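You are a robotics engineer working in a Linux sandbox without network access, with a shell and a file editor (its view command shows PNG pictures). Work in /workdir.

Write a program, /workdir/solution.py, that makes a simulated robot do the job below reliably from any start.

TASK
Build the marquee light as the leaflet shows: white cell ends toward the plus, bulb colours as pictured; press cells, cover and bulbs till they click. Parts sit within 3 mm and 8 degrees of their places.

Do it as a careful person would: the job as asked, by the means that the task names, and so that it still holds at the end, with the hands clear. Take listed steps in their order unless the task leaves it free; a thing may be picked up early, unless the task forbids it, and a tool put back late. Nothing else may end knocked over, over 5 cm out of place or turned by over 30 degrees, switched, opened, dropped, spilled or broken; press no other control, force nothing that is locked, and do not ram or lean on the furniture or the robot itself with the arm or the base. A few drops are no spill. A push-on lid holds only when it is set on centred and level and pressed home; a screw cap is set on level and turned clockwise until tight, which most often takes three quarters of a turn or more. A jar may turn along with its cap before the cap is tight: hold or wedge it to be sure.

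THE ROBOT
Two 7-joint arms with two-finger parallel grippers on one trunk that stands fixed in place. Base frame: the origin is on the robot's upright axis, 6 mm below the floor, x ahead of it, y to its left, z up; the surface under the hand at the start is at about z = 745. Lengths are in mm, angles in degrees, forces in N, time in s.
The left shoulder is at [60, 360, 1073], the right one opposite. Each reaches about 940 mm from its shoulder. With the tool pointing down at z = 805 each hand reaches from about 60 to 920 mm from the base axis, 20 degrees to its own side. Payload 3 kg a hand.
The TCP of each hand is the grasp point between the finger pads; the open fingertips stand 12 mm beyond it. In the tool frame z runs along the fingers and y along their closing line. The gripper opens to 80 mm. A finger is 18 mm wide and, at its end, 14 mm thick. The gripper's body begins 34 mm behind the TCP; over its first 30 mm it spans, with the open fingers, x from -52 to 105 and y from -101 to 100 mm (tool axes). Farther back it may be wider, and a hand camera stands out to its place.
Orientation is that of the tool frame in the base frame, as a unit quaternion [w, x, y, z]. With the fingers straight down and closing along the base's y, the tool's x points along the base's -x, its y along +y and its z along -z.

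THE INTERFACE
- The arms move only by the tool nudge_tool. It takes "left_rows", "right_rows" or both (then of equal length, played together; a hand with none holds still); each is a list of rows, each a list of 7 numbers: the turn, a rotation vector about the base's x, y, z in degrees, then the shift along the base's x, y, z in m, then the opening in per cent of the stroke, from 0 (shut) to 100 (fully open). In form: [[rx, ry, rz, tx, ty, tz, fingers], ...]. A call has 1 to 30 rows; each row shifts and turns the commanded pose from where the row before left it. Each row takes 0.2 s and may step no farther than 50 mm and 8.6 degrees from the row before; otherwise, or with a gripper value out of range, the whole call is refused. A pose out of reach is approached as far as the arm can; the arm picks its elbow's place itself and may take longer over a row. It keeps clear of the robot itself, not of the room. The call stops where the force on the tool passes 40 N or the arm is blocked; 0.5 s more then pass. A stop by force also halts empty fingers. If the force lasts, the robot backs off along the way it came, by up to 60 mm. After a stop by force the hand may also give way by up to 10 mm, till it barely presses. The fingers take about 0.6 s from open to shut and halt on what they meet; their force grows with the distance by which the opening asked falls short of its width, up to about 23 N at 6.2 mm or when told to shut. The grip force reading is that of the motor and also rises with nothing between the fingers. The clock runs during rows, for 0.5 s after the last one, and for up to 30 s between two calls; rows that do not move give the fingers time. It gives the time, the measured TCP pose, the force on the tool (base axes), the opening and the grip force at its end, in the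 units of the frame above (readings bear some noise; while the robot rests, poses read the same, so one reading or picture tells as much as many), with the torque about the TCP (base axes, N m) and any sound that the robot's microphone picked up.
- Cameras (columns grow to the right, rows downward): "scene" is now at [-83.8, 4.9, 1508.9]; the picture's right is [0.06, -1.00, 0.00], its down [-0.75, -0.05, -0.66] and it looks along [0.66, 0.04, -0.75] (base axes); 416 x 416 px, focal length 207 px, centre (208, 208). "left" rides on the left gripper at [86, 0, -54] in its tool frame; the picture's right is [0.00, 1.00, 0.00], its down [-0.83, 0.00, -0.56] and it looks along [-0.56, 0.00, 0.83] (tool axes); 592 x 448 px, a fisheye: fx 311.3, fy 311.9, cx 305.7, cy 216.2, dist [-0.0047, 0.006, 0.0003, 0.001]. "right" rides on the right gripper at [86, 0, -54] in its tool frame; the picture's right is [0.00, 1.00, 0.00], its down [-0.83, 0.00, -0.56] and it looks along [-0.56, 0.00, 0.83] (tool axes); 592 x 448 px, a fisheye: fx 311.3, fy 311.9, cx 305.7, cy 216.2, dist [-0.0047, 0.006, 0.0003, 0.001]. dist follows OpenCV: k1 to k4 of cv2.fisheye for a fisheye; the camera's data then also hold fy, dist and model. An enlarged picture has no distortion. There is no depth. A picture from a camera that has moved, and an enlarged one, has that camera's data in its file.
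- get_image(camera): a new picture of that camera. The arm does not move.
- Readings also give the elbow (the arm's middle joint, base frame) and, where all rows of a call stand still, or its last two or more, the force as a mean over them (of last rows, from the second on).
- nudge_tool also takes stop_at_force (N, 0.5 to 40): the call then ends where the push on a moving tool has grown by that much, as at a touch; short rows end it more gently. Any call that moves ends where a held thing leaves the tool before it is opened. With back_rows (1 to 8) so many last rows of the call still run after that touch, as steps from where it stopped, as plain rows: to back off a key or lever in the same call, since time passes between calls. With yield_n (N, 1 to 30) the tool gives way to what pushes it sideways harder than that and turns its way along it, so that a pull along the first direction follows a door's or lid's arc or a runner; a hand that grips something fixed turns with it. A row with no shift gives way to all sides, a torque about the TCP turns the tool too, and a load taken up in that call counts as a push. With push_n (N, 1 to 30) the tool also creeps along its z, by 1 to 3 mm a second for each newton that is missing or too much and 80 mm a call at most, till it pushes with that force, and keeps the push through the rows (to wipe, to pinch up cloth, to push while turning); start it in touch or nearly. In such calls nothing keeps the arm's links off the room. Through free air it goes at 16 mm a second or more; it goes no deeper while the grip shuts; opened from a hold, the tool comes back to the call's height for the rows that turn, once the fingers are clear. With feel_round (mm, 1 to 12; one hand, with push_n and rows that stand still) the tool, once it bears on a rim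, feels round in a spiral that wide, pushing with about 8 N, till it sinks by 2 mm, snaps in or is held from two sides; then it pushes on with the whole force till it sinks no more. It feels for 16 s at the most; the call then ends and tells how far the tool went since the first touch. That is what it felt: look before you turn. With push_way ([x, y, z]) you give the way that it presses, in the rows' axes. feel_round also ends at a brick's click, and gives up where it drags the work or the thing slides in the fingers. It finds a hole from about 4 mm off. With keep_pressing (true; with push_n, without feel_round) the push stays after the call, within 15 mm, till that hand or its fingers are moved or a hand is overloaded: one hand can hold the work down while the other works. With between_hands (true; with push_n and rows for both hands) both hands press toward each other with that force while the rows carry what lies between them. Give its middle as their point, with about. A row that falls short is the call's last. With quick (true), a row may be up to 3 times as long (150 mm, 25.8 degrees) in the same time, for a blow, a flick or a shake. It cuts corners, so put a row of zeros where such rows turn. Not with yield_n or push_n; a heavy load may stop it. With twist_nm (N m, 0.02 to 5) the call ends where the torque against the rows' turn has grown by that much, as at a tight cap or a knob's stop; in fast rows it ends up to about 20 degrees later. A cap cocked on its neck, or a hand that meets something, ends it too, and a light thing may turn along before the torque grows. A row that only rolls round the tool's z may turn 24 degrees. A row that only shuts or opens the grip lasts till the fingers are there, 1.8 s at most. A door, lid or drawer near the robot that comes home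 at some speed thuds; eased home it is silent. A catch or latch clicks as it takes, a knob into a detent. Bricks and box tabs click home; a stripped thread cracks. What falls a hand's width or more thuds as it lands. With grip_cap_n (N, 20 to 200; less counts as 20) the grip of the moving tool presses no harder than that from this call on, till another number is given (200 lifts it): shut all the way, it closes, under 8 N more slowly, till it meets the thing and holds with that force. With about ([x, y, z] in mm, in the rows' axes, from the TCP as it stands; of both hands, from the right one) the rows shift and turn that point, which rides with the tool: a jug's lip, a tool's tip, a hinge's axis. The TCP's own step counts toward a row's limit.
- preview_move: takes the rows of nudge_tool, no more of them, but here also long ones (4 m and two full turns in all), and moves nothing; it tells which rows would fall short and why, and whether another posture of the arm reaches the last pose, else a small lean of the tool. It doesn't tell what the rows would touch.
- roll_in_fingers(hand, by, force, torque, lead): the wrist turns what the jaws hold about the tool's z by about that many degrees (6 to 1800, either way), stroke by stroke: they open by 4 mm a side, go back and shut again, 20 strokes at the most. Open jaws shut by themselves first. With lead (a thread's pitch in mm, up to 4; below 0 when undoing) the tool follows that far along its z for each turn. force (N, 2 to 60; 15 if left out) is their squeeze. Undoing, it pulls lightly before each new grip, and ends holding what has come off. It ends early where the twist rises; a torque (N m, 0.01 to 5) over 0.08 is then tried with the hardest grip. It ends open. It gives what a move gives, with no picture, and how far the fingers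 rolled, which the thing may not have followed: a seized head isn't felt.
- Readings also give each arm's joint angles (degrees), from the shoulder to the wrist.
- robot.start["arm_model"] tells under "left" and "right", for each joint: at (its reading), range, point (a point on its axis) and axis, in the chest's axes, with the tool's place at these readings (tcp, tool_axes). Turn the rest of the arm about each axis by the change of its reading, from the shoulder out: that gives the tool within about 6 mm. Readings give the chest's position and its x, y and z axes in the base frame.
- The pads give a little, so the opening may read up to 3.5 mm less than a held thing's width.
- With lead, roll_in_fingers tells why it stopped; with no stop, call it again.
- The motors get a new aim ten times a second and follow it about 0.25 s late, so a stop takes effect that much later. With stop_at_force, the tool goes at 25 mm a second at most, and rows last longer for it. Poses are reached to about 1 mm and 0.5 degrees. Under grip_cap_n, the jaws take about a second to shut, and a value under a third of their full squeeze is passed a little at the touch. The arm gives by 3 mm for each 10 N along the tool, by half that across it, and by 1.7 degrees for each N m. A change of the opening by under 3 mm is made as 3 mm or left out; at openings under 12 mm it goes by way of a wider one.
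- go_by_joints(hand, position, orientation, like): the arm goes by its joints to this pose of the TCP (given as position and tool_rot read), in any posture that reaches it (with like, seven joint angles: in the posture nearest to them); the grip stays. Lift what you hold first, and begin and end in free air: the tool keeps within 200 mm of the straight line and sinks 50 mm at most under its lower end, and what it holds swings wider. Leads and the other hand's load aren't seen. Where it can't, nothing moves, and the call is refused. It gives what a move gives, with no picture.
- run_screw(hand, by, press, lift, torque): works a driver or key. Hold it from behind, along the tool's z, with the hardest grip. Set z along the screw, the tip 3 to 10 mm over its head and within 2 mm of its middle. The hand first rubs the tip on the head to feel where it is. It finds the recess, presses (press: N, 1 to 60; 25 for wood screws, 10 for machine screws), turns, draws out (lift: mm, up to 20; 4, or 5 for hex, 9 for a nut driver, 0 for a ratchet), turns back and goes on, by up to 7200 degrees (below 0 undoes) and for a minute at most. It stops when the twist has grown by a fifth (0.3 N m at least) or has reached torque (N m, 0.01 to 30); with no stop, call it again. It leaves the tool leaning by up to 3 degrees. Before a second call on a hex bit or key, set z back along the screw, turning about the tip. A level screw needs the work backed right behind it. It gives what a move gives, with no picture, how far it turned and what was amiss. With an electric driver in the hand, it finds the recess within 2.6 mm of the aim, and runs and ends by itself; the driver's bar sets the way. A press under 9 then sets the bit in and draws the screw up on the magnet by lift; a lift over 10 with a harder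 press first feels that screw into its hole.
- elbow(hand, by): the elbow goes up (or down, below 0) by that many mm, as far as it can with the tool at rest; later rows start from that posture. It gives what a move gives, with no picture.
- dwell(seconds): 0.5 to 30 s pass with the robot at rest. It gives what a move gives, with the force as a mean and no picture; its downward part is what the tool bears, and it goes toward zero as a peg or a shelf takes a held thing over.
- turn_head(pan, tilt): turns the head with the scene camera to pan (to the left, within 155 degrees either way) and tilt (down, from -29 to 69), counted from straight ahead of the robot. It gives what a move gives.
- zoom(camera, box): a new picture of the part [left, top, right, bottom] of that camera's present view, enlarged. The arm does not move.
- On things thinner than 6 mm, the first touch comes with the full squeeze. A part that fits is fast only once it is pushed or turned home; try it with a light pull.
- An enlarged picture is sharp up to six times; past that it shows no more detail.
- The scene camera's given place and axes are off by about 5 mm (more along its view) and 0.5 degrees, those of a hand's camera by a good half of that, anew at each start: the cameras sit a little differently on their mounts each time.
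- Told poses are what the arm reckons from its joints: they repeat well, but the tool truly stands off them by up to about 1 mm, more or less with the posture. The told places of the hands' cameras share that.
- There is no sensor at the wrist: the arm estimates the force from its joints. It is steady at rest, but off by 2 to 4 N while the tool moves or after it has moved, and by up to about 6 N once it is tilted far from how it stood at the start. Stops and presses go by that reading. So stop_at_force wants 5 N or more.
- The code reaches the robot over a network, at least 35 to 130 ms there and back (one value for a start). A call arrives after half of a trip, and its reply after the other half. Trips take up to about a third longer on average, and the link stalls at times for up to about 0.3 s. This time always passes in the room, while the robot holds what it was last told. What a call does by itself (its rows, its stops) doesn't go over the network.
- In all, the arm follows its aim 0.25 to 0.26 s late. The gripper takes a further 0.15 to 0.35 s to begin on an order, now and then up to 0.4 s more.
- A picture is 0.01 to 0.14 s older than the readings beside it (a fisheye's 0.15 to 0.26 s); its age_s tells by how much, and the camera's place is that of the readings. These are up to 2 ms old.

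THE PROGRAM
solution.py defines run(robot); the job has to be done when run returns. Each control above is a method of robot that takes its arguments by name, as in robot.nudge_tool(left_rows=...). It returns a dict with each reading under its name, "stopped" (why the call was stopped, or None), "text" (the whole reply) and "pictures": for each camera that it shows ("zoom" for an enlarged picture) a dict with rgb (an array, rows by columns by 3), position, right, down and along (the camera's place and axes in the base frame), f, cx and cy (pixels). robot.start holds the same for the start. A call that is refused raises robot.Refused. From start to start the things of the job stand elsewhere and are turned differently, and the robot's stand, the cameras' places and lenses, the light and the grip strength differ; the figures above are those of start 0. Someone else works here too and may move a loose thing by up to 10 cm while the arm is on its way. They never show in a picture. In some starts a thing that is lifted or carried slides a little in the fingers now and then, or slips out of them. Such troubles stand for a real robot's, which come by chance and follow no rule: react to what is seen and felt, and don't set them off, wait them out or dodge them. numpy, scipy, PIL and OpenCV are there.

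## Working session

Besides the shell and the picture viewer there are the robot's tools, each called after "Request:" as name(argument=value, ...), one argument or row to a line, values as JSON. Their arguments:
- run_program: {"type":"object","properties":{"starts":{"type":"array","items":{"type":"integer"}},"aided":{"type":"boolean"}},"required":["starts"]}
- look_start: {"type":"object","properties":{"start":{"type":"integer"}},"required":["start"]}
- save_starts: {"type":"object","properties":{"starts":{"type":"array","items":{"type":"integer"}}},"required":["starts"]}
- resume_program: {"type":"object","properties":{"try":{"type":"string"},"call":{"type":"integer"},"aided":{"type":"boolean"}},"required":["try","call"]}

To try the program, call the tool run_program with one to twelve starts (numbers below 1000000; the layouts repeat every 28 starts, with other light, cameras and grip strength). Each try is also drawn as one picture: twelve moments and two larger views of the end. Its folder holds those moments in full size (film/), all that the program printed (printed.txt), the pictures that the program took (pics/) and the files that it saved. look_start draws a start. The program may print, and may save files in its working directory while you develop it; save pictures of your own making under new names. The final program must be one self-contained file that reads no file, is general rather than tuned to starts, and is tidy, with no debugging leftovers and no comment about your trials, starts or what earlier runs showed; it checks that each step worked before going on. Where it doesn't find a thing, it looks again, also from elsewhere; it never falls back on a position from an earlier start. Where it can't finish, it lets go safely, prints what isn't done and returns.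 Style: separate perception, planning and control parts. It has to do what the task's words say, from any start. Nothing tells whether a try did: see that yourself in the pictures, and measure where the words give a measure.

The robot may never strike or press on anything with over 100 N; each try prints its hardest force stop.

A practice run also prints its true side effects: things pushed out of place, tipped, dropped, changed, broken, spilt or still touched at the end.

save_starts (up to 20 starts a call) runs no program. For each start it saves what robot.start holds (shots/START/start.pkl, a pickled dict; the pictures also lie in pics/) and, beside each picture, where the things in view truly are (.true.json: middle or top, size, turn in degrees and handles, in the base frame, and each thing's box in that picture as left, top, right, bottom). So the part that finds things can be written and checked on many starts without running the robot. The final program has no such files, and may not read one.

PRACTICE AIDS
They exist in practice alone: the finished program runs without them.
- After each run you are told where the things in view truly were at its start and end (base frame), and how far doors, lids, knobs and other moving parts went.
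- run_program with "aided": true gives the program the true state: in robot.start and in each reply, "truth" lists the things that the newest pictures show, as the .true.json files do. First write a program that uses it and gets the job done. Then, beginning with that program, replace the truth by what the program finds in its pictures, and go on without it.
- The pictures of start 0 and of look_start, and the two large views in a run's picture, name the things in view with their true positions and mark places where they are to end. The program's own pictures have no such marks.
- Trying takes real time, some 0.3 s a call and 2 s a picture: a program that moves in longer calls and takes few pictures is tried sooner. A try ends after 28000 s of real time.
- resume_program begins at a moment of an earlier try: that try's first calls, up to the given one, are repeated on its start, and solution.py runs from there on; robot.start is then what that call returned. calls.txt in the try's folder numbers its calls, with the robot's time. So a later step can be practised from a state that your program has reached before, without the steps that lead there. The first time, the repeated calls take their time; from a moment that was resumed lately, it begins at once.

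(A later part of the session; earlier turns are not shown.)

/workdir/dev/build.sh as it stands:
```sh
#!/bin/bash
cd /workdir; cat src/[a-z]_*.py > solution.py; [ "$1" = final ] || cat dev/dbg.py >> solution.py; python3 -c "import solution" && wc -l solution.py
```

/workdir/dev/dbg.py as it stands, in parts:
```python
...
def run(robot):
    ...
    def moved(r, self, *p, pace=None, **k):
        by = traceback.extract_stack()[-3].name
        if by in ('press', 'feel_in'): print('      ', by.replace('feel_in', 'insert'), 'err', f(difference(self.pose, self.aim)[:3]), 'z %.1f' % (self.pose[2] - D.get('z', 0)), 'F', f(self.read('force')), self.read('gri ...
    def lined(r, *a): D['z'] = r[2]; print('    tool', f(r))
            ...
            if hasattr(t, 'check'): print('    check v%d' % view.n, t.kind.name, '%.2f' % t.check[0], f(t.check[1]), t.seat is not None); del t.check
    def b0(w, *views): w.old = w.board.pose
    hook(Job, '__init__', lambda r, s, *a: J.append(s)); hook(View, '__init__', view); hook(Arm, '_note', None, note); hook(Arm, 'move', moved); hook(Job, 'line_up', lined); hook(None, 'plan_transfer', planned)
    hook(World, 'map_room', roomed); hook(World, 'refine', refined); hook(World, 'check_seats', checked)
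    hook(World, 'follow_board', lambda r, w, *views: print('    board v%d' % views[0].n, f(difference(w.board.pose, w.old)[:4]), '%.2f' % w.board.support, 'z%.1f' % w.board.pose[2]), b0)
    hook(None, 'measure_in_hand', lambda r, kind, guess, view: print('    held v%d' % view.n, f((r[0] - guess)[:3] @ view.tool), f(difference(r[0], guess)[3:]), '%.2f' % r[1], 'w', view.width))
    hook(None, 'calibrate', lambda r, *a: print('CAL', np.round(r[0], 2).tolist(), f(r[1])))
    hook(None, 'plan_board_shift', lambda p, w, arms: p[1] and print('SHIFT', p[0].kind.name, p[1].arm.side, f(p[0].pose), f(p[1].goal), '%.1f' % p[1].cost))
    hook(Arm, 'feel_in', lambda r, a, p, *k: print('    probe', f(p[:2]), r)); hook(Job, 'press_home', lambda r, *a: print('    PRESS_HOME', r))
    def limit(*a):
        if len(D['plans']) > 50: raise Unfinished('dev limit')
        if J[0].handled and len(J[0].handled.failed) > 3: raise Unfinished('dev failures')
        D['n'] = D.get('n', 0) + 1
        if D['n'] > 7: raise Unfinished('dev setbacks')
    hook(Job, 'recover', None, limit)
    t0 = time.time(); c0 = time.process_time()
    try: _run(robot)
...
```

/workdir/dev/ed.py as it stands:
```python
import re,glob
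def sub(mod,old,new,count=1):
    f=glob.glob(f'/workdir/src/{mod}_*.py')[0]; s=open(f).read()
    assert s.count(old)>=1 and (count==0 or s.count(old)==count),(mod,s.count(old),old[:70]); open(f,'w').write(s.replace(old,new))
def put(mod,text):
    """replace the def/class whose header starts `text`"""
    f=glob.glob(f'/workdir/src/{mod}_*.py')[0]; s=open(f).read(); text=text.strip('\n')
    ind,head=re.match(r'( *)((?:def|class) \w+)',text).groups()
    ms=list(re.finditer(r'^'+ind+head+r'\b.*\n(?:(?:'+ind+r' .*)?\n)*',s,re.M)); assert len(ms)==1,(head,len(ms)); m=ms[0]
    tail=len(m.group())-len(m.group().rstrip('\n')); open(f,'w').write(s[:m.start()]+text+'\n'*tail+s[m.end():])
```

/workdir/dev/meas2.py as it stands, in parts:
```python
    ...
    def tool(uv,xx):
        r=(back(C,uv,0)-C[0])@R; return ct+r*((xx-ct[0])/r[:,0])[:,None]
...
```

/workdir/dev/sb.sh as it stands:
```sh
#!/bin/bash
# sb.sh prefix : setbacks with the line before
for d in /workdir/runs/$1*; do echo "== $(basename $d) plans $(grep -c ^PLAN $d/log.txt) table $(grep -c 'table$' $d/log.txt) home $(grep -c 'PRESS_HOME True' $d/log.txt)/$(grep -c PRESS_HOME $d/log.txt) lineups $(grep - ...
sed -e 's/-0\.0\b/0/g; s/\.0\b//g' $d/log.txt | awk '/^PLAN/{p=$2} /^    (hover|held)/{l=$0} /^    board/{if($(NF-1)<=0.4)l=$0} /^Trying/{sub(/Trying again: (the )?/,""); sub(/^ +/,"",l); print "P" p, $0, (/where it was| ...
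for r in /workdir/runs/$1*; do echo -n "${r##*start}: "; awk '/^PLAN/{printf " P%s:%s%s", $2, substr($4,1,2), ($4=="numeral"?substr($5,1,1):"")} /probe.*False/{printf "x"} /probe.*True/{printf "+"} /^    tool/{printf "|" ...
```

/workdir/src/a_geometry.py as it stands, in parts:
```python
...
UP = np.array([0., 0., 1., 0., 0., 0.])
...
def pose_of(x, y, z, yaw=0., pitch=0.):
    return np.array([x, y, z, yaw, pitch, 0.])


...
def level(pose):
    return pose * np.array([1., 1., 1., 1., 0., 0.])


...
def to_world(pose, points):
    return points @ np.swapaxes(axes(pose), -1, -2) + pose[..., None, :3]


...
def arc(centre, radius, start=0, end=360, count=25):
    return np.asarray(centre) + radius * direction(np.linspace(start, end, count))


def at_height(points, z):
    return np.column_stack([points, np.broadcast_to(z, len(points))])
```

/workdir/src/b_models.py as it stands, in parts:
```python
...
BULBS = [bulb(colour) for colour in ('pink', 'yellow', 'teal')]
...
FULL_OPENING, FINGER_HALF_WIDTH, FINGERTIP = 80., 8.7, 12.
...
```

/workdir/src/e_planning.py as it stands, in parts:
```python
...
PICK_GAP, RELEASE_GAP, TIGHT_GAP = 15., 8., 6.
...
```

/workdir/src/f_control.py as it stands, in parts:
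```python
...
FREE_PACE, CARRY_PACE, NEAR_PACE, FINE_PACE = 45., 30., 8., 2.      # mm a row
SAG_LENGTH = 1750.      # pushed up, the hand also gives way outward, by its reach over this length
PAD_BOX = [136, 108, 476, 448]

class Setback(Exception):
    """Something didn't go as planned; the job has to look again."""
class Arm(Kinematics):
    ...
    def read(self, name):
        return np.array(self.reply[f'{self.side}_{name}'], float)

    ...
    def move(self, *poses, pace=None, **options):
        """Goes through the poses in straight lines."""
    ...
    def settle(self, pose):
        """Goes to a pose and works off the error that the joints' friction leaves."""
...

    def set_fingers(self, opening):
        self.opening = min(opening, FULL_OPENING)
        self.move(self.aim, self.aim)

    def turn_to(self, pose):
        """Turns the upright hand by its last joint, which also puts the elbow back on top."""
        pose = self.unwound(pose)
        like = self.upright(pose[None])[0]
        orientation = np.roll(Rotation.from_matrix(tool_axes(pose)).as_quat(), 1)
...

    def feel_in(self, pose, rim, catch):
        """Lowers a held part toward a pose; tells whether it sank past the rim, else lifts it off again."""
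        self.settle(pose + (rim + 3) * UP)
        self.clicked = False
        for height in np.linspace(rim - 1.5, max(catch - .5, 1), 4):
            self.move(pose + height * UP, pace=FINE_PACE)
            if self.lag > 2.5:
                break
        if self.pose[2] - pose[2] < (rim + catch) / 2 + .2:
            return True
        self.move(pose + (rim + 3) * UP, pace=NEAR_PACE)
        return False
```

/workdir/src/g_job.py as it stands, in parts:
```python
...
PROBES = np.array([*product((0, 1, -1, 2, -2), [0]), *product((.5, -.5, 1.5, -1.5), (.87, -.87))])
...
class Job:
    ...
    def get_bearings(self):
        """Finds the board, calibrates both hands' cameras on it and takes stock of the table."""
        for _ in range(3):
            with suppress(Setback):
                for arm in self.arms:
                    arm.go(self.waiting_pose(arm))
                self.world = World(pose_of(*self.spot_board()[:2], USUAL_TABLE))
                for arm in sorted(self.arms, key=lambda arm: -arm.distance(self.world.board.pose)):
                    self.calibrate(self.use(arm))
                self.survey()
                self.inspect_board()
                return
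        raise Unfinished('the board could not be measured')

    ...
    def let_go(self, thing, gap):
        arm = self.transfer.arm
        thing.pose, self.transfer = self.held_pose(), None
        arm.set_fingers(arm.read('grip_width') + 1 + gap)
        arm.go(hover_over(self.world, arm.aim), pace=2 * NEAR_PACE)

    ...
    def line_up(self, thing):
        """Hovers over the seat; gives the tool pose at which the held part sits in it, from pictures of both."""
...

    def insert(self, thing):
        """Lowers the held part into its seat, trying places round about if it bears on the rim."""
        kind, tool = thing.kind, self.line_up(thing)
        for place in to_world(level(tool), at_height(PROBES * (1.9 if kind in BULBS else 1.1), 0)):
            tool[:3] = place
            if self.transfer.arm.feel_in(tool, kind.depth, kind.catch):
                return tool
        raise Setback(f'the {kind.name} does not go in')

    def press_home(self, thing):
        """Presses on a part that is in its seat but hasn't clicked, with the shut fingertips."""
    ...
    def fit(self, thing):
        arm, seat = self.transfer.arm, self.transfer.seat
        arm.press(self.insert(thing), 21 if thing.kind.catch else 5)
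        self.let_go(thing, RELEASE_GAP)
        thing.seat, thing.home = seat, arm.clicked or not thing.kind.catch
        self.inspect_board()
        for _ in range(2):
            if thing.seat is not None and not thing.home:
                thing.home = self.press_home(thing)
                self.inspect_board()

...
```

```bash
cd /workdir/dev && cat > t40.py <<'E'
import re,glob,numpy as np
np.set_printoptions(precision=1,suppress=True,linewidth=160)
num=lambda s:[float(x) for x in re.findall(r'-?\d+\.\d',s)]
P=[];O=[]
for f in sorted(glob.glob('/workdir/runs/02[1-9]_*/log.txt')):
    for blk in open(f).read().split('PLAN ')[1:]:
        L=blk.split('\n')
        if 'bulb' not in L[0] or 'tool [' not in blk: continue
        side='left' if 'left' in L[0] else 'right'; pr=[]; last=None; ins=None
        for l in L:
            if l.startswith('    tool'): tool=np.array(num(l)); pr=[]; steps=[]
            if 'insert err' in l: steps.append(num(l))
            if 'probe' in l:
                xy=np.array(num(l)); ok='True' in l; s=steps[-1] if ok else steps[-2]; steps=[]
                if ok: ins=xy+s[:2]; zin=s[3]
                else: pr.append((xy,s))
        if ins is None: continue
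        a=np.radians(tool[3]); Rm=np.array([[np.cos(a),np.sin(a)],[-np.sin(a),np.cos(a)]])
        O.append((f.split('/')[-2],side,tool[4],Rm@(ins-tool[:2]),len(pr),zin))
        for xy,s in pr: P.append([np.linalg.norm(xy+s[:2]-ins),*(Rm@(xy+s[:2]-ins)),s[3],s[6],tool[4]])
P=np.array(P); P=P[np.argsort(P[:,0])]; print(P[:45])
import itertools
for k,g in itertools.groupby(sorted(O,key=lambda o:(o[0],o[1],o[2]>0)),key=lambda o:(o[0],o[1],o[2]>0)):
    g=list(g)
    if sum(o[4] for o in g): print(k[0][9:],k[1][0],int(k[2]),' '.join('%.1f,%.1f%s'%(*o[3],'x'*o[4]) for o in g))
A=np.array([[o[2],*o[3],o[5]] for o in O]); 
for m in (A[:,0]<-20,abs(A[:,0])<20,A[:,0]>20): print(m.sum(),A[m].mean(0),A[m].std(0))
E
python3 t40.py
```

```text
[[  0.4  -0.4  -0.1  10.5   4.7 -34. ]
 [  0.4   0.1   0.4  10.7   3.8 -24. ]
 [  0.7   0.7   0.2  10.1   1.3 -24. ]
 [  0.7   0.3   0.6   9.9  10.8 -24. ]
 [  0.7   0.5   0.5   9.2   6.8 -24. ]
 [  0.7  -0.7   0.1  10.3   3.9 -24. ]
 [  0.8  -0.4   0.7  10.   11.  -24. ]
 [  0.9  -0.9  -0.1  10.8   4.7 -29. ]
 [  0.9  -0.9   0.   10.9   8.3 -24. ]
 [  0.9  -0.9   0.2  10.1   3.1 -29. ]
 [  1.   -0.4   0.9   9.5  10.  -24. ]
 [  1.   -1.   -0.3  10.3   2.5 -24. ]
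 [  1.1   1.    0.5  10.4   4.4 -24. ]
 [  1.2  -0.   -1.2  10.4   3.9 -24. ]
 [  1.2  -1.    0.7  12.8  11.9 -24. ]
 [  1.3  -0.7  -1.1   9.2   9.7 -24. ]
 [  1.3  -1.3   0.1  10.2   7.  -24. ]
 [  1.3   1.1  -0.7  10.4   5.1 -24. ]
 [  1.3  -1.3  -0.1  10.4   6.6 -34. ]
 [  1.4  -1.4  -0.   11.1   7.3 -24. ]
 [  1.4  -1.4   0.3  11.    5.9 -29. ]
 [  1.5  -1.5  -0.1  10.4   8.7 -24. ]
 [  1.5  -1.5   0.2  10.6   6.2 -24. ]
 [  1.5  -1.5  -0.   10.8  11.3 -34. ]
 [  1.6  -1.6   0.   11.    8.8 -24. ]
 [  1.6  -1.6  -0.2  11.7   9.  -24. ]
 [  1.6   1.4  -0.9  10.6   3.8 -24. ]
 [  1.7   1.4   0.9  10.3   8.1 -24. ]
 [  1.8   1.3   1.2  12.5   6.4 -24. ]
 [  1.8   1.8   0.4  11.2   7.9 -24. ]
 [  1.9   1.9  -0.3  10.5   6.6  50. ]
 [  1.9   0.3   1.9  11.3   6.2 -24. ]
 [  1.9  -1.9  -0.1  12.2   9.4 -24. ]
 [  2.   -1.7   1.1  10.2   4.2 -24. ]
 [  2.   -2.    0.1  11.6  10.5 -24. ]
 [  2.    1.4   1.5  11.1   7.5 -24. ]
 [  2.1  -2.1   0.1  10.9   6.5 -24. ]
 [  2.1  -2.1  -0.2  11.6   9.4 -24. ]
 [  2.1   2.1   0.3  10.4   3.1 -24. ]
 [  2.1  -2.1  -0.1  12.6   8.4 -29. ]
 [  2.2  -1.2  -1.9   8.3   8.1 -24. ]
 [  2.3  -2.2   0.6  12.2   8.7 -24. ]
 [  2.4  -0.4   2.4  12.8  10.6 -24. ]
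 [  2.5   2.5  -0.3  11.1   8.  -24. ]
 [  2.6   1.6  -2.   12.1   6.7 -24. ]]
40 r 0 0.0,-0.1 0.5,0.2 2.0,0.1x 0.2,-0.0 0.5,-0.2
41 l 0 3.5,0.1xxxxxxx -0.1,0.4 0.1,0.0 0.2,-0.2 -0.3,-0.2 0.8,-0.6xxxxxx 0.2,0.1 -0.1,0.0
41 r 0 0.3,0.1 1.2,-1.4xxxxxx
43 l 0 0.6,-0.3 0.6,-0.3 3.7,0.6xxxxxxx 0.4,-0.3 0.1,-0.1
55 r 0 -0.4,-0.4xxxx
28 l 0 -0.1,0.6 -0.4,-0.2 -1.8,0.3xx 0.2,0.3
32 l 0 -0.1,-0.6 0.4,0.1 -0.1,0.5 0.0,-0.1 0.3,0.2 1.8,-0.2x -0.4,0.0 0.4,0.9
42 r 0 -0.0,-0.2 0.2,-0.1 -0.1,-0.3 0.5,0.2 1.9,-0.1x 0.4,-0.4 1.9,0.5x 0.3,0.5
50 r 0 0.4,-0.2 1.6,-0.2x -0.1,0.8 1.0,-0.7xxxxxx 0.2,-0.7 -0.1,-0.0 -0.5,0.2 0.2,0.5
52 r 0 0.3,0.0 0.2,-0.3 3.8,0.2xxx 0.6,0.5 1.7,-0.1x
53 r 0 -3.4,1.5xxxxxxx 0.6,0.1 -0.6,-0.1 0.3,0.2 -0.0,-0.1 0.4,0.3 0.2,0.1 0.6,-0.6 0.3,-0.5 0.6,0.4
10 r 0 1.6,0.4x 0.0,0.0 0.3,0.4 0.5,0.2 0.2,-0.1 0.5,0.3 -0.5,0.7xxxxxxx 0.0,0.0
10 r 1 0.0,0.0 -0.2,-0.4 -2.2,0.4xx
11 l 0 0.0,0.0 1.1,-0.2 1.4,-0.2x
3 l 0 1.9,-0.3x -0.4,0.4 0.4,-0.2 1.5,0.1x 0.1,-0.1 1.0,0.5x 0.7,0.3 0.4,0.0
6 l 0 -0.0,-0.4 0.3,0.1 2.8,-0.2x 0.5,-0.0 0.6,-0.3 0.1,-0.1 3.2,0.3xxx 0.9,0.3 0.3,0.4 -0.2,0.5
8 l 0 0.0,0.2 1.6,-0.5x 0.8,0.1 0.2,0.3 1.6,-0.3x -0.1,-0.2 1.6,-0.3x 0.4,-0.0
9 l 0 0.3,0.2 4.2,-0.3xxx 0.0,0.2 0.3,-0.3 1.5,-0.2x 3.0,-0.2xxx
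9 r 0 2.2,-0.1x 0.2,-0.1 0.5,0.4 0.3,0.6
196 [-26.6   0.4   0.    2.1] [3.9 0.9 0.4 0.5]
4 [0.  0.2 0.1 1.6] [0.  0.2 0.1 0.3]
36 [48.9 -0.1 -0.   2.5] [2.1 0.4 0.4 0.9]
```

```bash
cd /workdir/dev && python3 - <<'E'
from ed import *
put('f','''
    def feel_in(self, pose, rim, catch):
        """Lowers a held part toward a pose, stirring if it sticks in the lead-in.

        Gives the pose to press it home at; if it bears on the rim, lifts it off again and gives None.
        """
        self.settle(pose + (rim + 3) * UP)
        self.clicked = False
        for height in np.linspace(rim - 1.5, max(catch - .5, 1), 4):
            self.move(pose + height * UP, pace=FINE_PACE)
            if self.lag > 2.5 and self.pose[2] - pose[2] < rim - .7:
                self.move(*self.aim + STIR, pace=FINE_PACE)
                pose = np.hstack([self.pose[:2], pose[2:]])
            if self.lag > 2.5:
                break
        if self.pose[2] - pose[2] < (rim + catch) / 2 + .2:
            return pose
        self.move(pose + (rim + 3) * UP, pace=NEAR_PACE)
        return None
''')
sub('f','''PAD_BOX = [''','''STIR = np.array([pose_of(*spot, 0) for spot in (*arc((0, 0), 1.3, count=7), (0, 0))])
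PAD_BOX = [''')
put('f','''
    def set_fingers(self, opening):
        self.opening = min(opening, FULL_OPENING)
        try:
            self.move(self.aim, self.aim)
        except Setback:         # a stop by force also halts the fingers
            self.move(self.aim, self.aim)
''')
put('g','''
    def insert(self, thing):
        """Lowers the held part into its seat, trying places round about if it bears on the rim."""
        kind, tool = thing.kind, self.line_up(thing)
        for place in to_world(level(tool), at_height(PROBES * (1.9 if kind in BULBS else 1.1), 0)):
            home = self.transfer.arm.feel_in(np.hstack([place, tool[3:]]), kind.depth, kind.catch)
            if home is not None:
                return home
        raise Setback(f'the {kind.name} does not go in')
''')
sub('g','''        self.let_go(thing, RELEASE_GAP)
        thing.seat''','''        with suppress(Setback):
            self.let_go(thing, RELEASE_GAP)
        thing.seat''')
E
sed -i "s/print('    probe', f(p\[:2\]), r))/print('    probe', f(p[:2]), r is not None))/" dbg.py
sed -i "s/by.replace('feel_in', 'insert'), 'err'/by.replace('feel_in', 'insert' if len(p) < 2 else 'stir'), 'err'/" dbg.py; ./build.sh
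```

```text
2025 solution.py
```

Request:
run_program(
  starts=[9,16,17,18,19,20,21,23],
  aided=true,
)

```text
start 9: the program ran to its end; ended at 1494 s after 938 calls; force stops 0; side effects: none; picture: runs/024_start9/film.png
truly, at the start (base frame, mm): marquee board middle [668.0, 156.0, 750.0], turned -91.0 degrees; gold numeral one middle [539.0, 445.0, 741.0], turned -39.0 degrees; gold numeral five middle [726.0, 397.0, 741.0], turned 86.0 degrees; pink globe bulb middle [803.0, -322.0, 745.0], turned 178.0 degrees; yellow globe bulb middle [463.0, 134.0, 745.0], turned -114.0 degrees; teal globe bulb middle [687.0, -13.0, 745.0], turned -47.0 degrees; pink globe bulb middle [822.0, -86.0, 745.0], turned 56.0 degrees; yellow globe bulb middle [505.0, -224.0, 745.0], turned 1.0 degrees; teal globe bulb middle [831.0, 161.0, 745.0], turned 132.0 degrees; pink globe bulb middle [859.0, 81.0, 745.0], turned 73.0 degrees; yellow globe bulb middle [705.0, -337.0, 745.0], turned -35.0 degrees; teal globe bulb middle [493.0, -149.0, 745.0], turned -120.0 degrees; pink globe bulb middle [857.0, 1.0, 745.0], turned -60.0 degrees; yellow globe bulb middle [791.0, -248.0, 745.0], turned 16.0 degrees; teal globe bulb middle [844.0, -162.0, 745.0], turned -44.0 degrees; light cell middle [561.0, -2.0, 742.0], turned -24.0 degrees
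truly, at the end (base frame, mm): marquee board middle [666.0, 155.0, 750.0], turned -92.0 degrees; gold numeral one middle [690.0, 237.0, 757.0], turned -92.0 degrees; gold numeral five middle [686.0, 105.0, 757.0], turned -92.0 degrees; pink globe bulb middle [751.0, 138.0, 771.0], turned 75.0 degrees; yellow globe bulb middle [624.0, 97.0, 771.0], turned -171.0 degrees; teal globe bulb middle [667.0, 227.0, 771.0], turned -14.0 degrees; pink globe bulb middle [661.0, 70.0, 771.0], turned -175.0 degrees; yellow globe bulb middle [711.0, 226.0, 771.0], turned 27.0 degrees; teal globe bulb middle [750.0, 101.0, 771.0], turned 59.0 degrees; pink globe bulb middle [754.0, 224.0, 771.0], turned 47.0 degrees; yellow globe bulb middle [699.0, 139.0, 771.0], turned -160.0 degrees; teal globe bulb middle [701.0, 92.0, 771.0], turned -145.0 degrees; pink globe bulb middle [624.0, 228.0, 771.0], turned -39.0 degrees; yellow globe bulb middle [749.0, 64.0, 771.0], turned -165.0 degrees; teal globe bulb middle [632.0, 143.0, 771.0], turned -90.0 degrees; light cell middle [577.0, 187.0, 759.0], turned -91.0 degrees

start 16: the program ran to its end; ended at 1368 s after 878 calls; force stops 0; side effects: none; picture: runs/024_start16/film.png
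truly, at the start (base frame, mm): marquee board middle [626.0, 121.0, 764.0], turned -93.0 degrees; gold numeral one middle [574.0, 551.0, 755.0], turned 121.0 degrees; gold numeral five middle [516.0, 367.0, 755.0], turned 81.0 degrees; pink globe bulb middle [684.0, -353.0, 758.0], turned -35.0 degrees; yellow globe bulb middle [812.0, -48.0, 758.0], turned -11.0 degrees; teal globe bulb middle [467.0, -175.0, 758.0], turned -144.0 degrees; pink globe bulb middle [420.0, -96.0, 758.0], turned -162.0 degrees; yellow globe bulb middle [828.0, -277.0, 758.0], turned 12.0 degrees; pink globe bulb middle [772.0, -137.0, 758.0], turned -87.0 degrees; yellow globe bulb middle [533.0, -249.0, 758.0], turned 7.0 degrees; teal globe bulb middle [454.0, 166.0, 758.0], turned -55.0 degrees; pink globe bulb middle [762.0, -63.0, 758.0], turned -29.0 degrees; yellow globe bulb middle [463.0, -320.0, 758.0], turned -78.0 degrees; teal globe bulb middle [833.0, 84.0, 758.0], turned -47.0 degrees; light cell middle [446.0, -224.0, 756.0], turned -169.0 degrees; light cell middle [428.0, -16.0, 756.0], turned 64.0 degrees
truly, at the end (base frame, mm): marquee board middle [625.0, 120.0, 764.0], turned -93.0 degrees; gold numeral one middle [651.0, 202.0, 771.0], turned -93.0 degrees; gold numeral five middle [644.0, 70.0, 771.0], turned -93.0 degrees; pink globe bulb middle [618.0, 35.0, 784.0], turned -89.0 degrees; yellow globe bulb middle [671.0, 190.0, 784.0], turned -164.0 degrees; teal globe bulb middle [591.0, 109.0, 784.0], turned 104.0 degrees; pink globe bulb middle [710.0, 102.0, 784.0], turned 50.0 degrees; yellow globe bulb middle [658.0, 103.0, 784.0], turned 143.0 degrees; teal globe bulb middle [628.0, 192.0, 784.0], turned -15.0 degrees; pink globe bulb middle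 [585.0, 194.0, 784.0], turned -16.0 degrees; yellow globe bulb middle [706.0, 28.0, 784.0], turned 59.0 degrees; teal globe bulb middle [708.0, 65.0, 784.0], turned -82.0 degrees; pink globe bulb middle [714.0, 188.0, 784.0], turned 46.0 degrees; yellow globe bulb middle [582.0, 63.0, 784.0], turned -69.0 degrees; teal globe bulb middle [659.0, 56.0, 784.0], turned 33.0 degrees; light cell middle [536.0, 154.0, 772.0], turned -93.0 degrees

start 17: the program ran to its end; ended at 1367 s after 898 calls; force stops 0; side effects: none; picture: runs/024_start17/film.png
truly, at the start (base frame, mm): marquee board middle [663.0, 25.0, 756.0], turned -102.0 degrees; gold numeral one middle [623.0, 466.0, 747.0], turned 143.0 degrees; gold numeral five middle [619.0, 279.0, 747.0], turned -97.0 degrees; pink globe bulb middle [407.0, -269.0, 751.0], turned 152.0 degrees; yellow globe bulb middle [446.0, -89.0, 751.0], turned 106.0 degrees; teal globe bulb middle [516.0, -332.0, 751.0], turned -4.0 degrees; pink globe bulb middle [522.0, -254.0, 751.0], turned 165.0 degrees; yellow globe bulb middle [785.0, -172.0, 751.0], turned 176.0 degrees; teal globe bulb middle [831.0, -47.0, 751.0], turned -139.0 degrees; pink globe bulb middle [879.0, -215.0, 751.0], turned 24.0 degrees; yellow globe bulb middle [835.0, -348.0, 751.0], turned -35.0 degrees; teal globe bulb middle [624.0, -408.0, 751.0], turned -67.0 degrees; pink globe bulb middle [493.0, -396.0, 751.0], turned 150.0 degrees; yellow globe bulb middle [655.0, -140.0, 751.0], turned -174.0 degrees; teal globe bulb middle [406.0, -213.0, 751.0], turned -12.0 degrees; light cell middle [432.0, -144.0, 749.0], turned 14.0 degrees
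truly, at the end (base frame, mm): marquee board middle [661.0, 24.0, 756.0], turned -101.0 degrees; gold numeral one middle [699.0, 101.0, 763.0], turned -102.0 degrees; gold numeral five middle [672.0, -29.0, 763.0], turned -102.0 degrees; pink globe bulb middle [743.0, -7.0, 777.0], turned -91.0 degrees; yellow globe bulb middle [692.0, 3.0, 777.0], turned 78.0 degrees; teal globe bulb middle [626.0, 18.0, 777.0], turned 13.0 degrees; pink globe bulb middle [760.0, 78.0, 777.0], turned -164.0 degrees; yellow globe bulb middle [728.0, -79.0, 777.0], turned 114.0 degrees; teal globe bulb middle [675.0, 95.0, 777.0], turned -5.0 degrees; pink globe bulb middle [632.0, 104.0, 777.0], turned 164.0 degrees; yellow globe bulb middle [610.0, -26.0, 777.0], turned -91.0 degrees; teal globe bulb middle [735.0, -43.0, 777.0], turned -84.0 degrees; pink globe bulb middle [642.0, -59.0, 777.0], turned -103.0 degrees; yellow globe bulb middle [718.0, 86.0, 777.0], turned 108.0 degrees; teal globe bulb middle [685.0, -44.0, 777.0], turned 61.0 degrees; light cell middle [567.0, 14.0, 765.0], turned -101.0 degrees

start 18: the program ran to its end; ended at 1480 s after 1000 calls; force stops 0; side effects: none; picture: runs/024_start18/film.png
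truly, at the start (base frame, mm): marquee board middle [738.0, 182.0, 763.0], turned -96.0 degrees; gold numeral one middle [551.0, 578.0, 754.0], turned 103.0 degrees; gold numeral five middle [666.0, 421.0, 754.0], turned -82.0 degrees; pink globe bulb middle [824.0, -136.0, 758.0], turned -170.0 degrees; yellow globe bulb middle [584.0, 239.0, 758.0], turned 3.0 degrees; teal globe bulb middle [524.0, 192.0, 757.0], turned 79.0 degrees; pink globe bulb middle [496.0, -144.0, 757.0], turned -76.0 degrees; yellow globe bulb middle [834.0, -264.0, 757.0], turned -89.0 degrees; teal globe bulb middle [743.0, -224.0, 758.0], turned 123.0 degrees; pink globe bulb middle [517.0, 45.0, 757.0], turned 76.0 degrees; yellow globe bulb middle [846.0, -32.0, 757.0], turned 8.0 degrees; teal globe bulb middle [662.0, -271.0, 758.0], turned -162.0 degrees; pink globe bulb middle [847.0, -79.0, 757.0], turned 122.0 degrees; yellow globe bulb middle [480.0, -24.0, 758.0], turned -85.0 degrees; teal globe bulb middle [571.0, 171.0, 758.0], turned -92.0 degrees; light cell middle [610.0, -291.0, 755.0], turned 63.0 degrees
truly, at the end (base frame, mm): marquee board middle [734.0, 181.0, 763.0], turned -96.0 degrees; gold numeral one middle [762.0, 261.0, 770.0], turned -96.0 degrees; gold numeral five middle [750.0, 130.0, 770.0], turned -96.0 degrees; pink globe bulb middle [697.0, 257.0, 784.0], turned -7.0 degrees; yellow globe bulb middle [688.0, 126.0, 784.0], turned 162.0 degrees; teal globe bulb middle [740.0, 253.0, 784.0], turned 150.0 degrees; pink globe bulb middle [818.0, 159.0, 784.0], turned 138.0 degrees; yellow globe bulb middle [766.0, 163.0, 784.0], turned -157.0 degrees; teal globe bulb middle [700.0, 171.0, 784.0], turned -140.0 degrees; pink globe bulb middle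 [826.0, 245.0, 784.0], turned 132.0 degrees; yellow globe bulb middle [784.0, 249.0, 784.0], turned 138.0 degrees; teal globe bulb middle [765.0, 116.0, 784.0], turned -134.0 degrees; pink globe bulb middle [723.0, 97.0, 784.0], turned -174.0 degrees; yellow globe bulb middle [811.0, 85.0, 784.0], turned -152.0 degrees; teal globe bulb middle [815.0, 122.0, 784.0], turned -130.0 degrees; light cell middle [647.0, 219.0, 771.0], turned -96.0 degrees

start 19: the program ran to its end; ended at 1657 s after 1026 calls; force stops 0; side effects: none; picture: runs/024_start19/film.png
truly, at the start (base frame, mm): marquee board middle [655.0, 229.0, 753.0], turned 173.0 degrees; gold numeral one middle [600.0, 701.0, 744.0], turned 91.0 degrees; gold numeral five middle [638.0, 496.0, 744.0], turned 12.0 degrees; pink globe bulb middle [589.0, -213.0, 747.0], turned -8.0 degrees; yellow globe bulb middle [363.0, 202.0, 747.0], turned -178.0 degrees; teal globe bulb middle [350.0, 76.0, 747.0], turned 28.0 degrees; pink globe bulb middle [432.0, -108.0, 747.0], turned -86.0 degrees; yellow globe bulb middle [448.0, 158.0, 747.0], turned 124.0 degrees; teal globe bulb middle [370.0, -43.0, 747.0], turned 65.0 degrees; pink globe bulb middle [659.0, 56.0, 747.0], turned -40.0 degrees; yellow globe bulb middle [604.0, 63.0, 747.0], turned -17.0 degrees; teal globe bulb middle [370.0, -103.0, 747.0], turned 43.0 degrees; pink globe bulb middle [698.0, -145.0, 747.0], turned -50.0 degrees; yellow globe bulb middle [677.0, -13.0, 747.0], turned -137.0 degrees; teal globe bulb middle [775.0, -67.0, 747.0], turned 57.0 degrees; light cell middle [670.0, -245.0, 745.0], turned 6.0 degrees
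truly, at the end (base frame, mm): marquee board middle [653.0, 229.0, 753.0], turned 173.0 degrees; gold numeral one middle [733.0, 198.0, 760.0], turned 173.0 degrees; gold numeral five middle [602.0, 214.0, 760.0], turned 173.0 degrees; pink globe bulb middle [569.0, 242.0, 774.0], turned 174.0 degrees; yellow globe bulb middle [634.0, 197.0, 774.0], turned 177.0 degrees; teal globe bulb middle [724.0, 221.0, 774.0], turned -115.0 degrees; pink globe bulb middle [730.0, 264.0, 774.0], turned -136.0 degrees; yellow globe bulb middle [555.0, 155.0, 774.0], turned -163.0 degrees; teal globe bulb middle [587.0, 200.0, 774.0], turned -19.0 degrees; pink globe bulb middle [714.0, 135.0, 774.0], turned -164.0 degrees; yellow globe bulb middle [719.0, 177.0, 774.0], turned -122.0 degrees; teal globe bulb middle [644.0, 263.0, 774.0], turned 159.0 degrees; pink globe bulb middle [628.0, 145.0, 774.0], turned -177.0 degrees; yellow globe bulb middle [599.0, 276.0, 774.0], turned -149.0 degrees; teal globe bulb middle [592.0, 150.0, 774.0], turned -167.0 degrees; light cell middle [635.0, 322.0, 761.0], turned 173.0 degrees

start 20: the program ran to its end; ended at 1376 s after 863 calls; force stops 0; side effects: none; picture: runs/024_start20/film.png
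truly, at the start (base frame, mm): marquee board middle [588.0, 62.0, 750.0], turned -2.0 degrees; gold numeral one middle [655.0, 472.0, 741.0], turned 61.0 degrees; gold numeral five middle [754.0, 269.0, 741.0], turned -99.0 degrees; pink globe bulb middle [736.0, -389.0, 744.0], turned -94.0 degrees; yellow globe bulb middle [821.0, 67.0, 744.0], turned 91.0 degrees; teal globe bulb middle [776.0, -286.0, 744.0], turned -10.0 degrees; pink globe bulb middle [924.0, -343.0, 744.0], turned -39.0 degrees; yellow globe bulb middle [739.0, -102.0, 744.0], turned 51.0 degrees; teal globe bulb middle [626.0, -442.0, 744.0], turned -121.0 degrees; pink globe bulb middle [431.0, -350.0, 744.0], turned -25.0 degrees; yellow globe bulb middle [405.0, -274.0, 744.0], turned -144.0 degrees; teal globe bulb middle [802.0, -63.0, 744.0], turned -121.0 degrees; pink globe bulb middle [566.0, -389.0, 744.0], turned -162.0 degrees; yellow globe bulb middle [825.0, -223.0, 744.0], turned -16.0 degrees; teal globe bulb middle [796.0, -130.0, 744.0], turned 25.0 degrees; light cell middle [451.0, -125.0, 742.0], turned 96.0 degrees
truly, at the end (base frame, mm): marquee board middle [586.0, 62.0, 750.0], turned -2.0 degrees; gold numeral one middle [504.0, 85.0, 757.0], turned -2.0 degrees; gold numeral five middle [636.0, 81.0, 757.0], turned -2.0 degrees; pink globe bulb middle [603.0, 147.0, 770.0], turned 138.0 degrees; yellow globe bulb middle [603.0, 95.0, 770.0], turned -170.0 degrees; teal globe bulb middle [650.0, 97.0, 770.0], turned 145.0 degrees; pink globe bulb middle [671.0, 56.0, 770.0], turned 151.0 degrees; yellow globe bulb middle [644.0, 20.0, 770.0], turned -68.0 degrees; teal globe bulb middle [598.0, 28.0, 770.0], turned 10.0 degrees; pink globe bulb middle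 [517.0, 150.0, 770.0], turned 11.0 degrees; yellow globe bulb middle [677.0, 145.0, 770.0], turned -1.0 degrees; teal globe bulb middle [514.0, 63.0, 770.0], turned 71.0 degrees; pink globe bulb middle [513.0, 20.0, 770.0], turned 46.0 degrees; yellow globe bulb middle [516.0, 107.0, 770.0], turned -139.0 degrees; teal globe bulb middle [640.0, 146.0, 770.0], turned 153.0 degrees; light cell middle [612.0, -29.0, 758.0], turned -2.0 degrees

start 21: the program ran to its end; ended at 1341 s after 897 calls; force stops 0; side effects: none; picture: runs/024_start21/film.png
truly, at the start (base frame, mm): marquee board middle [631.0, -25.0, 762.0], turned -100.0 degrees; gold numeral one middle [680.0, 420.0, 753.0], turned 15.0 degrees; gold numeral five middle [606.0, 222.0, 753.0], turned -82.0 degrees; pink globe bulb middle [798.0, -139.0, 757.0], turned -27.0 degrees; yellow globe bulb middle [458.0, 1.0, 757.0], turned 125.0 degrees; teal globe bulb middle [699.0, -489.0, 757.0], turned -145.0 degrees; pink globe bulb middle [622.0, -516.0, 757.0], turned -11.0 degrees; yellow globe bulb middle [555.0, -509.0, 757.0], turned -77.0 degrees; teal globe bulb middle [445.0, -167.0, 757.0], turned -119.0 degrees; pink globe bulb middle [522.0, -185.0, 757.0], turned -124.0 degrees; yellow globe bulb middle [770.0, -330.0, 757.0], turned -43.0 degrees; teal globe bulb middle [401.0, -332.0, 757.0], turned -79.0 degrees; pink globe bulb middle [710.0, -377.0, 757.0], turned 62.0 degrees; yellow globe bulb middle [417.0, -379.0, 757.0], turned -19.0 degrees; teal globe bulb middle [726.0, -210.0, 757.0], turned 180.0 degrees; light cell middle [416.0, -84.0, 755.0], turned -68.0 degrees
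truly, at the end (base frame, mm): marquee board middle [627.0, -26.0, 762.0], turned -100.0 degrees; gold numeral one middle [663.0, 52.0, 769.0], turned -101.0 degrees; gold numeral five middle [640.0, -78.0, 769.0], turned -100.0 degrees; pink globe bulb middle [597.0, 53.0, 783.0], turned -23.0 degrees; yellow globe bulb middle [696.0, -128.0, 783.0], turned -71.0 degrees; teal globe bulb middle [592.0, -33.0, 783.0], turned 174.0 degrees; pink globe bulb middle [609.0, -109.0, 783.0], turned -69.0 degrees; yellow globe bulb middle [658.0, -47.0, 783.0], turned 151.0 degrees; teal globe bulb middle [639.0, 45.0, 783.0], turned 157.0 degrees; pink globe bulb middle [725.0, 29.0, 783.0], turned 141.0 degrees; yellow globe bulb middle [683.0, 37.0, 783.0], turned 139.0 degrees; teal globe bulb middle [652.0, -94.0, 783.0], turned -143.0 degrees; pink globe bulb middle [709.0, -55.0, 783.0], turned -112.0 degrees; yellow globe bulb middle [577.0, -77.0, 783.0], turned -175.0 degrees; teal globe bulb middle [703.0, -91.0, 783.0], turned -70.0 degrees; light cell middle [544.0, 19.0, 771.0], turned -100.0 degrees

start 23: the program ran to its end; ended at 1419 s after 901 calls; force stops 0; side effects: none; picture: runs/024_start23/film.png
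truly, at the start (base frame, mm): marquee board middle [660.0, 0.0, 747.0], turned -105.0 degrees; gold numeral one middle [656.0, 404.0, 738.0], turned -129.0 degrees; gold numeral five middle [795.0, 224.0, 738.0], turned -27.0 degrees; pink globe bulb middle [825.0, -127.0, 741.0], turned -87.0 degrees; yellow globe bulb middle [471.0, -45.0, 741.0], turned 169.0 degrees; teal globe bulb middle [690.0, -434.0, 742.0], turned -105.0 degrees; pink globe bulb middle [462.0, -351.0, 742.0], turned 176.0 degrees; yellow globe bulb middle [629.0, -481.0, 742.0], turned 66.0 degrees; teal globe bulb middle [769.0, -297.0, 742.0], turned 87.0 degrees; pink globe bulb middle [479.0, 3.0, 741.0], turned -116.0 degrees; yellow globe bulb middle [860.0, -376.0, 742.0], turned -53.0 degrees; teal globe bulb middle [816.0, -233.0, 742.0], turned -164.0 degrees; pink globe bulb middle [650.0, -166.0, 742.0], turned -167.0 degrees; yellow globe bulb middle [704.0, -184.0, 742.0], turned -60.0 degrees; teal globe bulb middle [584.0, -154.0, 742.0], turned -179.0 degrees; light cell middle [408.0, -216.0, 739.0], turned 45.0 degrees
truly, at the end (base frame, mm): marquee board middle [656.0, -1.0, 747.0], turned -105.0 degrees; gold numeral one middle [697.0, 74.0, 754.0], turned -105.0 degrees; gold numeral five middle [663.0, -54.0, 754.0], turned -105.0 degrees; pink globe bulb middle [735.0, -37.0, 768.0], turned 104.0 degrees; yellow globe bulb middle [716.0, -108.0, 768.0], turned -70.0 degrees; teal globe bulb middle [620.0, -5.0, 768.0], turned -106.0 degrees; pink globe bulb middle [631.0, -83.0, 768.0], turned -93.0 degrees; yellow globe bulb middle [601.0, -48.0, 768.0], turned -95.0 degrees; teal globe bulb middle [725.0, -73.0, 768.0], turned -100.0 degrees; pink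 globe bulb middle [632.0, 80.0, 768.0], turned -28.0 degrees; yellow globe bulb middle [685.0, -24.0, 768.0], turned -104.0 degrees; teal globe bulb middle [675.0, -71.0, 768.0], turned 75.0 degrees; pink globe bulb middle [757.0, 46.0, 768.0], turned 165.0 degrees; yellow globe bulb middle [716.0, 57.0, 768.0], turned 104.0 degrees; teal globe bulb middle [673.0, 69.0, 768.0], turned 32.0 degrees; light cell middle [576.0, 50.0, 755.0], turned -105.0 degrees
```

```bash
cd /workdir; dev/sb.sh 024; grep -h -B1 "stir err" runs/024_*/log.txt | grep -v "^--" | paste - - | sed 's/ \+/ /g; s/insert err//; s/stir err/=>/' | cut -c1-130
```

```text
== 024_start16 plans 20 table 3 home 2/2 lineups 17 missed 3 daring 0
All parts are in their places.
END sim 1368 real 1591 cpu 64
== 024_start17 plans 21 table 3 home 2/2 lineups 17 missed 0 daring 0
P0 cell is not where it was hover v18 [0 0 0 0 0 0] 0.00
All parts are in their places.
END sim 1367 real 1589 cpu 69
== 024_start18 plans 20 table 3 home 6/6 lineups 17 missed 2 daring 0
All parts are in their places.
END sim 1480 real 1787 cpu 66
== 024_start19 plans 28 table 8 home 3/3 lineups 17 missed 0 daring 1
P0 cell is not where it was hover v18 [0 0 0 0 0 0] 0.00
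P6    ! 424 None  the held thing left the tool; the commanded  [672.4 493.4 815.5] [1 -1 -2.1] 0
P6 stopped in row 5 (left hand): the held thing left the tool; the commanded pose is now the measured one 
All parts are in their places.
END sim 1657 real 1821 cpu 85
== 024_start20 plans 19 table 1 home 3/3 lineups 17 missed 1 daring 0
P2 cover is not where it was hover v31 [-4.9 4.2 0 -0.7 0 0] 0.03
All parts are in their places.
END sim 1376 real 1563 cpu 61
== 024_start21 plans 18 table 1 home 5/5 lineups 17 missed 3 daring 0
All parts are in their places.
END sim 1340 real 1681 cpu 61
== 024_start23 plans 24 table 7 home 0/0 lineups 17 missed 1 daring 0
P0 cell is not where it was hover v18 [0 0 0 0 0 0] 0.00
All parts are in their places.
END sim 1419 real 1642 cpu 80
== 024_start9 plans 23 table 5 home 2/2 lineups 17 missed 1 daring 0
P3 numeral five has shifted in the fingers held v39 [0.6 -2.2 1.3] [-2.8 -1.1 0.2] 0.48 w 37
All parts are in their places.
END sim 1494 real 1734 cpu 73
16: P7:pi|x+ P8:pi|x+ P16:te|x+ 17: 18: P0:ce|xx+ 19: 20: P13:ye|x+ 21: P2:co|x+ P13:ye|xx+ 23: P17:ye|x+ 9: P22:te|x+ 
  [-0.8 -0.5 2.5] z 10.0 F [-5.0 -2.5 6.8] 20.9	 => [-0.3 -0.1 -0.3] z 7.2 F [-3.2 -1.8 0.3] 20.9
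  [-0.3 0.5 2.7] z 10.2 F [-5.4 0.3 8.4] 20.8	 => [-0.0 0.3 -0.7] z 6.8 F [-1.7 -3.0 1.6] 20.8
  [-0.3 -0.2 3.2] z 10.7 F [-3.1 -3.6 3.9] 20.7	 => [0.7 -0.3 0.4] z 7.9 F [-1.0 0.2 -2.0] 20.7
  [1.0 -0.4 3.6] z 5.1 F [-2.3 -1.7 9.4] 20.7	 => [1.0 -0.4 3.8] z 5.3 F [0.2 -1.9 8.0] 20.7
  [0.7 -0.3 3.7] z 11.2 F [-2.9 2.3 5.2] 20.8	 => [1.3 -0.1 3.7] z 11.2 F [-1.0 2.3 3.8] 20.8
```

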